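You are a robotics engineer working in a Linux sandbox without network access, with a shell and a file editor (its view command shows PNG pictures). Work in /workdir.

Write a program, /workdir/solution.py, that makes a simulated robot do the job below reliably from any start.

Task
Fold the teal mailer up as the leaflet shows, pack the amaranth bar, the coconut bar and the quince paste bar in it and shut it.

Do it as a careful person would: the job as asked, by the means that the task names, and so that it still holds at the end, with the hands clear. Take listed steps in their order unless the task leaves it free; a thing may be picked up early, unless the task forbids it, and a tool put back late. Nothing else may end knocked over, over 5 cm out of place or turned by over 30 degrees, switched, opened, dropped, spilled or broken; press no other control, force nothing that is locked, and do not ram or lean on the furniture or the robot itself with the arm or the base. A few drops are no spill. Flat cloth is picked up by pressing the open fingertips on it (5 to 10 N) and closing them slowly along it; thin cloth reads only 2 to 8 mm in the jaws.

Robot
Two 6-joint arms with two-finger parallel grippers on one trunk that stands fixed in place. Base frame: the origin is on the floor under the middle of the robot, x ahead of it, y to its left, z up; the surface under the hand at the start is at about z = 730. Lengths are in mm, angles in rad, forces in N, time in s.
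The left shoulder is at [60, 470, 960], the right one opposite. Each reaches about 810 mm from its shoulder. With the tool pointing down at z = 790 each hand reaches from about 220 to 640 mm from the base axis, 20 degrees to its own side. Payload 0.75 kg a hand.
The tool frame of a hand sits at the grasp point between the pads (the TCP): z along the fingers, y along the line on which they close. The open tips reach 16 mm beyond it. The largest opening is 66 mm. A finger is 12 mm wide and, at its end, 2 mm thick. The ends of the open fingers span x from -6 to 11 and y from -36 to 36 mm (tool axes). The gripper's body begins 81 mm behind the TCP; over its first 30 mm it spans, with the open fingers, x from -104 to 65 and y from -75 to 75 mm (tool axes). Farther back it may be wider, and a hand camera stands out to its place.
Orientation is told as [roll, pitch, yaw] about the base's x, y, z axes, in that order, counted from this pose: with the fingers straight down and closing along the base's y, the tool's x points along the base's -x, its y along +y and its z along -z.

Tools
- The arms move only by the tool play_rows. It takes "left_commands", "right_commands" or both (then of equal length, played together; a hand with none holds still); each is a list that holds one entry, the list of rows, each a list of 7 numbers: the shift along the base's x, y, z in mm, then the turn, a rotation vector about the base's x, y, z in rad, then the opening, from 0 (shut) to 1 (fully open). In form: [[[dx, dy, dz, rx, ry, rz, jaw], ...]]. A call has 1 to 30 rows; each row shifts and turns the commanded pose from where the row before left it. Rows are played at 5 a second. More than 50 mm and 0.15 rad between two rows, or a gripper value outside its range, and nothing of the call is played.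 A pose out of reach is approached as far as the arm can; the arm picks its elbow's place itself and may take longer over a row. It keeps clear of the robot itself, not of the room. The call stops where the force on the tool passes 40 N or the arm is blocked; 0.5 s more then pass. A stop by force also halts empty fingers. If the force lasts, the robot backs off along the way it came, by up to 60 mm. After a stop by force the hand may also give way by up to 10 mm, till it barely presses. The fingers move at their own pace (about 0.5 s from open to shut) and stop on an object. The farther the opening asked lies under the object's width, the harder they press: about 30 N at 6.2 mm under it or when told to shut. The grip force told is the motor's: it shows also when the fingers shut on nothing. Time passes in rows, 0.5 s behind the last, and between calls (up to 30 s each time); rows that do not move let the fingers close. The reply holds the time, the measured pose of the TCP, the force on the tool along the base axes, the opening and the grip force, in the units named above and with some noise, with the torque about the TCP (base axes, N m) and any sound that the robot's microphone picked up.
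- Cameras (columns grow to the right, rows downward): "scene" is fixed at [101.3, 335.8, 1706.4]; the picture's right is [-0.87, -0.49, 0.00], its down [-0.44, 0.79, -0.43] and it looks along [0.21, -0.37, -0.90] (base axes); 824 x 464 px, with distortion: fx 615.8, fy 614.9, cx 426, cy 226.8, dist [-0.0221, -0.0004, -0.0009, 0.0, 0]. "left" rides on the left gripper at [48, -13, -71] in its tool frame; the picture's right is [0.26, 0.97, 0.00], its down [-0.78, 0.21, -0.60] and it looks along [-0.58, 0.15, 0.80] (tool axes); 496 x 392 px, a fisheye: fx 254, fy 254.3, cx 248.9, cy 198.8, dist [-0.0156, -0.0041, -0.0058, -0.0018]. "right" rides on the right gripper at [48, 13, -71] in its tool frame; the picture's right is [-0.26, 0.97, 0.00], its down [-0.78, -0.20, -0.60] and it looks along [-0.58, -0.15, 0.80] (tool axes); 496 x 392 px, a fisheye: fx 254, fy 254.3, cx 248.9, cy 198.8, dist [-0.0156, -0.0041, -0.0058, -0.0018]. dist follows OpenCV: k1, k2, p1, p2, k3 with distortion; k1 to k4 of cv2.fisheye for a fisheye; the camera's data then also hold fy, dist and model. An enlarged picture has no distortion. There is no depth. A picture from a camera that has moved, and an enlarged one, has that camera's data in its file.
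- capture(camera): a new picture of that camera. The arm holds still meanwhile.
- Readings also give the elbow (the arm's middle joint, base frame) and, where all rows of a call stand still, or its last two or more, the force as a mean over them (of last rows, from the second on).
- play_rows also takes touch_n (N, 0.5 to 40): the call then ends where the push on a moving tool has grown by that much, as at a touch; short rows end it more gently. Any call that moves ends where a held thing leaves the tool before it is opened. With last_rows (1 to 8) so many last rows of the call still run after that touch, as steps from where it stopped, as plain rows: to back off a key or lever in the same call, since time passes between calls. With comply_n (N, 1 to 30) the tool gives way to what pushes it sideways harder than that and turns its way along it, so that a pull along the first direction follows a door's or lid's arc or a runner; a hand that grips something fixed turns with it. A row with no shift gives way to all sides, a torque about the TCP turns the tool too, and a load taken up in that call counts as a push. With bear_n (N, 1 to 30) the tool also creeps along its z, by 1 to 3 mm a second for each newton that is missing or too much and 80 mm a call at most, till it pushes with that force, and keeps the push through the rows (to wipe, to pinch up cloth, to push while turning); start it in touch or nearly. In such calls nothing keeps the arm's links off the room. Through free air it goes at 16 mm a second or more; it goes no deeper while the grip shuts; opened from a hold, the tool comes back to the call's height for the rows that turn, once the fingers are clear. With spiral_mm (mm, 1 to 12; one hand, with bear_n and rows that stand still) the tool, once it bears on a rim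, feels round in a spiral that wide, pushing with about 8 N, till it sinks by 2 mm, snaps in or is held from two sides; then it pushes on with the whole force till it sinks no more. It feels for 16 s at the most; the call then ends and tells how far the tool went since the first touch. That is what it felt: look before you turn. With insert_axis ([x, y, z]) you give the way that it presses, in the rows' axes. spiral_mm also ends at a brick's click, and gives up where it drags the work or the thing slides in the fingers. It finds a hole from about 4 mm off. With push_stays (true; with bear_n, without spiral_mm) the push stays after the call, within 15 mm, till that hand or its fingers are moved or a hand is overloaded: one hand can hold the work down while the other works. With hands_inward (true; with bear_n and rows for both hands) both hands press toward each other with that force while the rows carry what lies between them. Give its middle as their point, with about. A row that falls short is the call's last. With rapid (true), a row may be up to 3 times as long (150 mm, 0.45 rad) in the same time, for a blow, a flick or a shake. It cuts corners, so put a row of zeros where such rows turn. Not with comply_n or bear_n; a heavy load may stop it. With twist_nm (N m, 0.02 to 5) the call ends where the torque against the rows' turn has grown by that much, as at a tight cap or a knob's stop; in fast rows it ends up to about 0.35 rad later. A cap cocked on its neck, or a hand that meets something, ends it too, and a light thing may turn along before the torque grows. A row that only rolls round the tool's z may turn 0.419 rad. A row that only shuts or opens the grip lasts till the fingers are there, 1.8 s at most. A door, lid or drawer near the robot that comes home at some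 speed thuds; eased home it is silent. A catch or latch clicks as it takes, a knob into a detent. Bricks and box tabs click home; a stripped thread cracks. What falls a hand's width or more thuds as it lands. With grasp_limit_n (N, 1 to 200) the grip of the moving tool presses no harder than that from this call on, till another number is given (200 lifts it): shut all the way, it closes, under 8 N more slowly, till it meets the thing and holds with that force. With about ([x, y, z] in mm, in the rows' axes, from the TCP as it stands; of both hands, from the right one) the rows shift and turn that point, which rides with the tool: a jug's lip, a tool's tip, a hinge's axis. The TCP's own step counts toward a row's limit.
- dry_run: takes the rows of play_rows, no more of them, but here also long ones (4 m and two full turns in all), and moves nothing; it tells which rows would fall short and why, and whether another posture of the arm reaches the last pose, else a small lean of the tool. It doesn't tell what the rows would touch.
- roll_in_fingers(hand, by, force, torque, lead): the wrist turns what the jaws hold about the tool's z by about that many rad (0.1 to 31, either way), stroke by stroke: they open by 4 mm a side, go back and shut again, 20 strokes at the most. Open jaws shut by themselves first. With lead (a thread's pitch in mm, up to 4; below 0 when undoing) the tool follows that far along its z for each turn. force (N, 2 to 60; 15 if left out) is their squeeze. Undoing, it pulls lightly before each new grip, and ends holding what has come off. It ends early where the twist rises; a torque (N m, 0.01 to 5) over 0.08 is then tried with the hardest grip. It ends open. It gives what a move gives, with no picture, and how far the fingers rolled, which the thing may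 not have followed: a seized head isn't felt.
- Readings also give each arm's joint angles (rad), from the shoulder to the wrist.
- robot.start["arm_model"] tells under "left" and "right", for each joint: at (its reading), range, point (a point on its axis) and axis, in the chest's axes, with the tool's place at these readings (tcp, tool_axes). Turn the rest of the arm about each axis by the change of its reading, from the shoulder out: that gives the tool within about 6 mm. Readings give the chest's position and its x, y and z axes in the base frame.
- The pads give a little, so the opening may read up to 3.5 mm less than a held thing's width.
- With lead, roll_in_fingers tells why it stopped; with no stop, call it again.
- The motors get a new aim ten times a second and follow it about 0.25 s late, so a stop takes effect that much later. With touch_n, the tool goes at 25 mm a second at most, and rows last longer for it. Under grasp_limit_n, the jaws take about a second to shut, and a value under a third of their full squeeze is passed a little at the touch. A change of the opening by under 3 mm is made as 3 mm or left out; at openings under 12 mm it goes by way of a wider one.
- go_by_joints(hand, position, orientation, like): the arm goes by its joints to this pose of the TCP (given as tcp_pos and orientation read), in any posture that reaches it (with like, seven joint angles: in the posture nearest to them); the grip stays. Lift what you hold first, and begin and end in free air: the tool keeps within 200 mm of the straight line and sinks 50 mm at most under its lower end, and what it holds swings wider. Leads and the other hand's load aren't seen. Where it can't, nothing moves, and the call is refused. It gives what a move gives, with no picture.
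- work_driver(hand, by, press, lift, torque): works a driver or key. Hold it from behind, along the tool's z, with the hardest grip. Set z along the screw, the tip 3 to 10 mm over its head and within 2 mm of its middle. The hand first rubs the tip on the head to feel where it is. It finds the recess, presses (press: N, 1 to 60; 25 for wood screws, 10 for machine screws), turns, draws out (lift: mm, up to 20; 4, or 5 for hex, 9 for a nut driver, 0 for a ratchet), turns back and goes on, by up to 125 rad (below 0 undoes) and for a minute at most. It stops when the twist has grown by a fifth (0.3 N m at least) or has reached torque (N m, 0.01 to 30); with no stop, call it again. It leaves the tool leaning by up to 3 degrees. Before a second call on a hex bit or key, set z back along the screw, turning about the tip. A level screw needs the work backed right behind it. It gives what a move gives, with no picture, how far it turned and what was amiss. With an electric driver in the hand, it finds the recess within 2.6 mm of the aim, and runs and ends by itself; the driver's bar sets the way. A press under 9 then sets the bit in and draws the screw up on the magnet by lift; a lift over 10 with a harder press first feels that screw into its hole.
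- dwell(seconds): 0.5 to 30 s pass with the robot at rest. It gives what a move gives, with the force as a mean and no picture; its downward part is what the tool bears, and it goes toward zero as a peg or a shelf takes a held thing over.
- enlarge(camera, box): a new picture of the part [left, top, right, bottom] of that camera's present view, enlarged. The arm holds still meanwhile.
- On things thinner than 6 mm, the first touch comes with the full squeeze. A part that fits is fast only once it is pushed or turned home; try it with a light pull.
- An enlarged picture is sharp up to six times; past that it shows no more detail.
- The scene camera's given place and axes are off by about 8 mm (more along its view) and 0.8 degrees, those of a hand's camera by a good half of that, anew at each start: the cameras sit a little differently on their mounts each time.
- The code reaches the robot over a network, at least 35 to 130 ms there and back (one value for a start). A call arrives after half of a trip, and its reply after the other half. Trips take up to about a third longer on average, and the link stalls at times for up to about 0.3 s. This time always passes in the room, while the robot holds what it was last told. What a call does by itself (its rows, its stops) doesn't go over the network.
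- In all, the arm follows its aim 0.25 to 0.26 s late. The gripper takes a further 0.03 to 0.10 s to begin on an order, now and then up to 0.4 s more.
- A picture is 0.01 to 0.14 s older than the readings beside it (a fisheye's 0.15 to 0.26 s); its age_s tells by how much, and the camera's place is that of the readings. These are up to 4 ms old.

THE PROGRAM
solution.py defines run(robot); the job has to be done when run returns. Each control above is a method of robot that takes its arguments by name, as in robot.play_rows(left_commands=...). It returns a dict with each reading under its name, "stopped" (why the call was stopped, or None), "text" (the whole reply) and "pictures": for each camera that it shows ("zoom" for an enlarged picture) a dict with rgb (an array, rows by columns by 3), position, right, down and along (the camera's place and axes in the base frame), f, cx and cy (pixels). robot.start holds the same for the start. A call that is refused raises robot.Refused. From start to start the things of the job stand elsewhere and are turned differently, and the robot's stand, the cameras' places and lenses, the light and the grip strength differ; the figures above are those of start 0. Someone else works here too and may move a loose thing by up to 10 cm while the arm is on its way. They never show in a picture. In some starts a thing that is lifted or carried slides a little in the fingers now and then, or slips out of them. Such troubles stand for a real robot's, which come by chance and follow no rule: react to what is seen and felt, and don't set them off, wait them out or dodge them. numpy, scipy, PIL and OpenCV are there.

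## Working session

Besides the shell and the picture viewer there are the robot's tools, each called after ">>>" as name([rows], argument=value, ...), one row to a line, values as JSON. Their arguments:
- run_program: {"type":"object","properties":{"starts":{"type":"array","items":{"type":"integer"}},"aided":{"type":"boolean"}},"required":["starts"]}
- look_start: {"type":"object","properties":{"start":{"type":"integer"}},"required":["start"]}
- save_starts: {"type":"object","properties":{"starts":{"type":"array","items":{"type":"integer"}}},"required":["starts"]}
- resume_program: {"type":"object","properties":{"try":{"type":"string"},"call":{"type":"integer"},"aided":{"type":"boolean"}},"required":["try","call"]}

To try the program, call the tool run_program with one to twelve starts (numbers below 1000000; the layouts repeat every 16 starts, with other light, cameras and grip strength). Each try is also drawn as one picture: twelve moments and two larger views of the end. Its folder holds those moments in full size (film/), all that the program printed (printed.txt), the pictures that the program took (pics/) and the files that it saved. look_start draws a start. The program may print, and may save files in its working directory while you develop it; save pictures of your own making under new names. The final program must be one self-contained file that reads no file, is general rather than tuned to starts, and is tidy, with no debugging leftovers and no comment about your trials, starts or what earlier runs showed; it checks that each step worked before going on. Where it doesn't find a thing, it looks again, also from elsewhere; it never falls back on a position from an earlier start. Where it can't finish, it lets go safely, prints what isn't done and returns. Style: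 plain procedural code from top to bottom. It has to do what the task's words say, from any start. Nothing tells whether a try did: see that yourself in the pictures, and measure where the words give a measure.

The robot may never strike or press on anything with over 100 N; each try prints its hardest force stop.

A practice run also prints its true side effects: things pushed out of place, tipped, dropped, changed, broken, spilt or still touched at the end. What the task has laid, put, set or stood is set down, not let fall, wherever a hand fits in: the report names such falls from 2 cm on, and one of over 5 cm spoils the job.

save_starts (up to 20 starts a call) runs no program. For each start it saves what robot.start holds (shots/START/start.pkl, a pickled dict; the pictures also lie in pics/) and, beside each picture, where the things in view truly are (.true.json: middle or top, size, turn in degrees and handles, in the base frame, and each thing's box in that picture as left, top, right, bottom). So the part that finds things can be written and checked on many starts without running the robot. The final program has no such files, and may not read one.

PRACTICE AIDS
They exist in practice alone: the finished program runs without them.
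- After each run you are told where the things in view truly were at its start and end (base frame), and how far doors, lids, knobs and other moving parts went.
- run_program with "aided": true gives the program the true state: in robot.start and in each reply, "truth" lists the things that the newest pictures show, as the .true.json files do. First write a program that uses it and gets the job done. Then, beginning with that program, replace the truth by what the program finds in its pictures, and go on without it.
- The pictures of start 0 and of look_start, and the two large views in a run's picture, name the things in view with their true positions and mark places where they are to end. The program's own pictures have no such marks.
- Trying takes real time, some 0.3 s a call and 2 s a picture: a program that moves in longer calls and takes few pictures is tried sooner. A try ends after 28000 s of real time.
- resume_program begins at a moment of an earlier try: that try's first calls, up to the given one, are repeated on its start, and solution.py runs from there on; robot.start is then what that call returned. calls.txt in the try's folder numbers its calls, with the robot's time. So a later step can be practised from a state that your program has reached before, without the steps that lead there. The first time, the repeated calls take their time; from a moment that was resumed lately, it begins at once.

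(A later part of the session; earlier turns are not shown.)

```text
truly, parts that move: teal mailer left inner wall turns from 90 (shut) to 0 (open) degrees: -0 at the start, -0 to 110.1 on the way, 95.8 at the end; teal mailer left back ear turns from 90 (shut) to 0 (open) degrees: 0 at the start, -7.8 to 153.3 on the way, 90.1 at the end; teal mailer left wall top turns from 90 (shut) to 0 (open) degrees: -0 at the start, -0.1 to 94.1 on the way, 83.5 at the end; teal mailer left lid wing turns from 90 (shut) to 0 (open) degrees: 0 at the start, 0 to 160.3 on the way, 95.9 at the end; teal mailer left outer wall turns from 90 (shut) to 0 (open) degrees: -0 at the start, -0 to 90.6 on the way, 89.6 at the end; teal mailer right outer wall turns from 90 (shut) to 0 (open) degrees: -0 at the start, -0 to 90.5 on the way, 89.6 at the end; teal mailer front wall turns from 90 (shut) to 0 (open) degrees: 0 at the start, 0 to 139.7 on the way, 89.1 at the end; teal mailer back wall turns from 90 (shut) to 0 (open) degrees: -0 at the start, -0 to 93.9 on the way, 89.9 at the end
pack the first bar: the quince paste bar has been moved

start 263: the program ran to its end; ended at 1238 s after 567 calls; force stops 0; side effects: none; picture: runs/097_start263/film.png
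truly, at the start (base frame, mm): teal mailer middle [331.0, -114.0, 731.0], turned -60.0 degrees; amaranth bar middle [432.0, 159.0, 738.0], turned -179.0 degrees; teal mailer inside top [334.0, -112.0, 733.0], turned -60.0 degrees; coconut bar middle [312.0, 124.0, 738.0], turned -46.0 degrees; quince paste bar middle [577.0, 141.0, 738.0], turned -154.0 degrees; teal mailer left outer wall middle [274.0, -16.0, 731.0], turned to -0.0 degrees (shut 90.0, open 0.0); teal mailer left front ear middle [211.0, -66.0, 731.0], turned to -0.0 degrees (shut 90.0, open 0.0); teal mailer left wall top middle [258.0, 12.0, 731.0], turned to -0.0 degrees (shut 90.0, open 0.0); teal mailer front wall middle [261.0, -155.0, 731.0], turned to 0.0 degrees (shut 90.0, open 0.0); teal mailer left inner wall middle [241.0, 40.0, 731.0], turned to -0.0 degrees (shut 90.0, open 0.0); teal mailer left back ear middle [348.0, 14.0, 731.0], turned to 0.0 degrees (shut 90.0, open 0.0); teal mailer back wall middle [401.0, -73.0, 731.0], turned to -0.0 degrees (shut 90.0, open 0.0); teal mailer left lid wing middle [423.0, 47.0, 731.0], turned to 0.0 degrees (shut 90.0, open 0.0); teal mailer right front ear middle [313.0, -243.0, 731.0], turned to -0.0 degrees (shut 90.0, open 0.0); teal mailer right outer wall middle [388.0, -212.0, 731.0], turned to -0.0 degrees (shut 90.0, open 0.0); teal mailer lid middle [470.0, -34.0, 731.0], turned to -0.0 degrees (shut 90.0, open 0.0)
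truly, at the end (base frame, mm): teal mailer middle [367.0, -39.0, 732.0], turned -92.0 degrees; amaranth bar middle [365.0, -42.0, 757.0], turned 88.0 degrees; teal mailer inside top [371.0, -39.0, 733.0], turned -92.0 degrees; coconut bar middle [367.0, -51.0, 773.0], turned -92.0 degrees; quince paste bar middle [366.0, -45.0, 741.0], turned 89.0 degrees; folded t-shirt middle [383.0, -435.0, 761.0], turned -89.0 degrees; folded t-shirt middle [375.0, -443.0, 740.0], turned -91.0 degrees; teal mailer right wall top middle [365.0, -119.0, 791.0], turned to 80.7 degrees (shut 90.0, open 0.0); teal mailer left wall top middle [370.0, 41.0, 790.0], turned to 94.8 degrees (shut 90.0, open 0.0); teal mailer right outer wall middle [365.0, -123.0, 761.0], turned to 89.6 degrees (shut 90.0, open 0.0); teal mailer right front ear middle [335.0, -118.0, 760.0], turned to 89.4 degrees (shut 90.0, open 0.0); teal mailer right inner wall middle [365.0, -116.0, 763.0], turned to 98.5 degrees (shut 90.0, open 0.0); teal mailer left outer wall middle [370.0, 44.0, 761.0], turned to 89.6 degrees (shut 90.0, open 0.0); teal mailer right lid wing middle [366.0, -109.0, 767.0], turned to 96.2 degrees (shut 90.0, open 0.0); teal mailer left front ear middle [340.0, 42.0, 760.0], turned to 89.4 degrees (shut 90.0, open 0.0); teal mailer left inner wall middle [370.0, 37.0, 761.0], turned to 84.5 degrees (shut 90.0, open 0.0)
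truly, parts that move: teal mailer left outer wall turns from 90 (shut) to 0 (open) degrees: -0 at the start, -0 to 90.5 on the way, 89.6 at the end; teal mailer left front ear turns from 90 (shut) to 0 (open) degrees: -0 at the start, -8.8 to 142 on the way, 89.4 at the end; teal mailer left wall top turns from 90 (shut) to 0 (open) degrees: -0 at the start, -0.1 to 95.5 on the way, 94.8 at the end; teal mailer front wall turns from 90 (shut) to 0 (open) degrees: 0 at the start, 0 to 139 on the way, 89.1 at the end; teal mailer left inner wall turns from 90 (shut) to 0 (open) degrees: -0 at the start, -0 to 100.5 on the way, 84.5 at the end; teal mailer left back ear turns from 90 (shut) to 0 (open) degrees: 0 at the start, -8.2 to 152.4 on the way, 89.5 at the end; teal mailer back wall turns from 90 (shut) to 0 (open) degrees: -0 at the start, -0 to 94.2 on the way, 91.3 at the end; teal mailer left lid wing turns from 90 (shut) to 0 (open) degrees: 0 at the start, 0 to 159.9 on the way, 95.7 at the end
shut the lid: the left fingers have slipped off the wall
```

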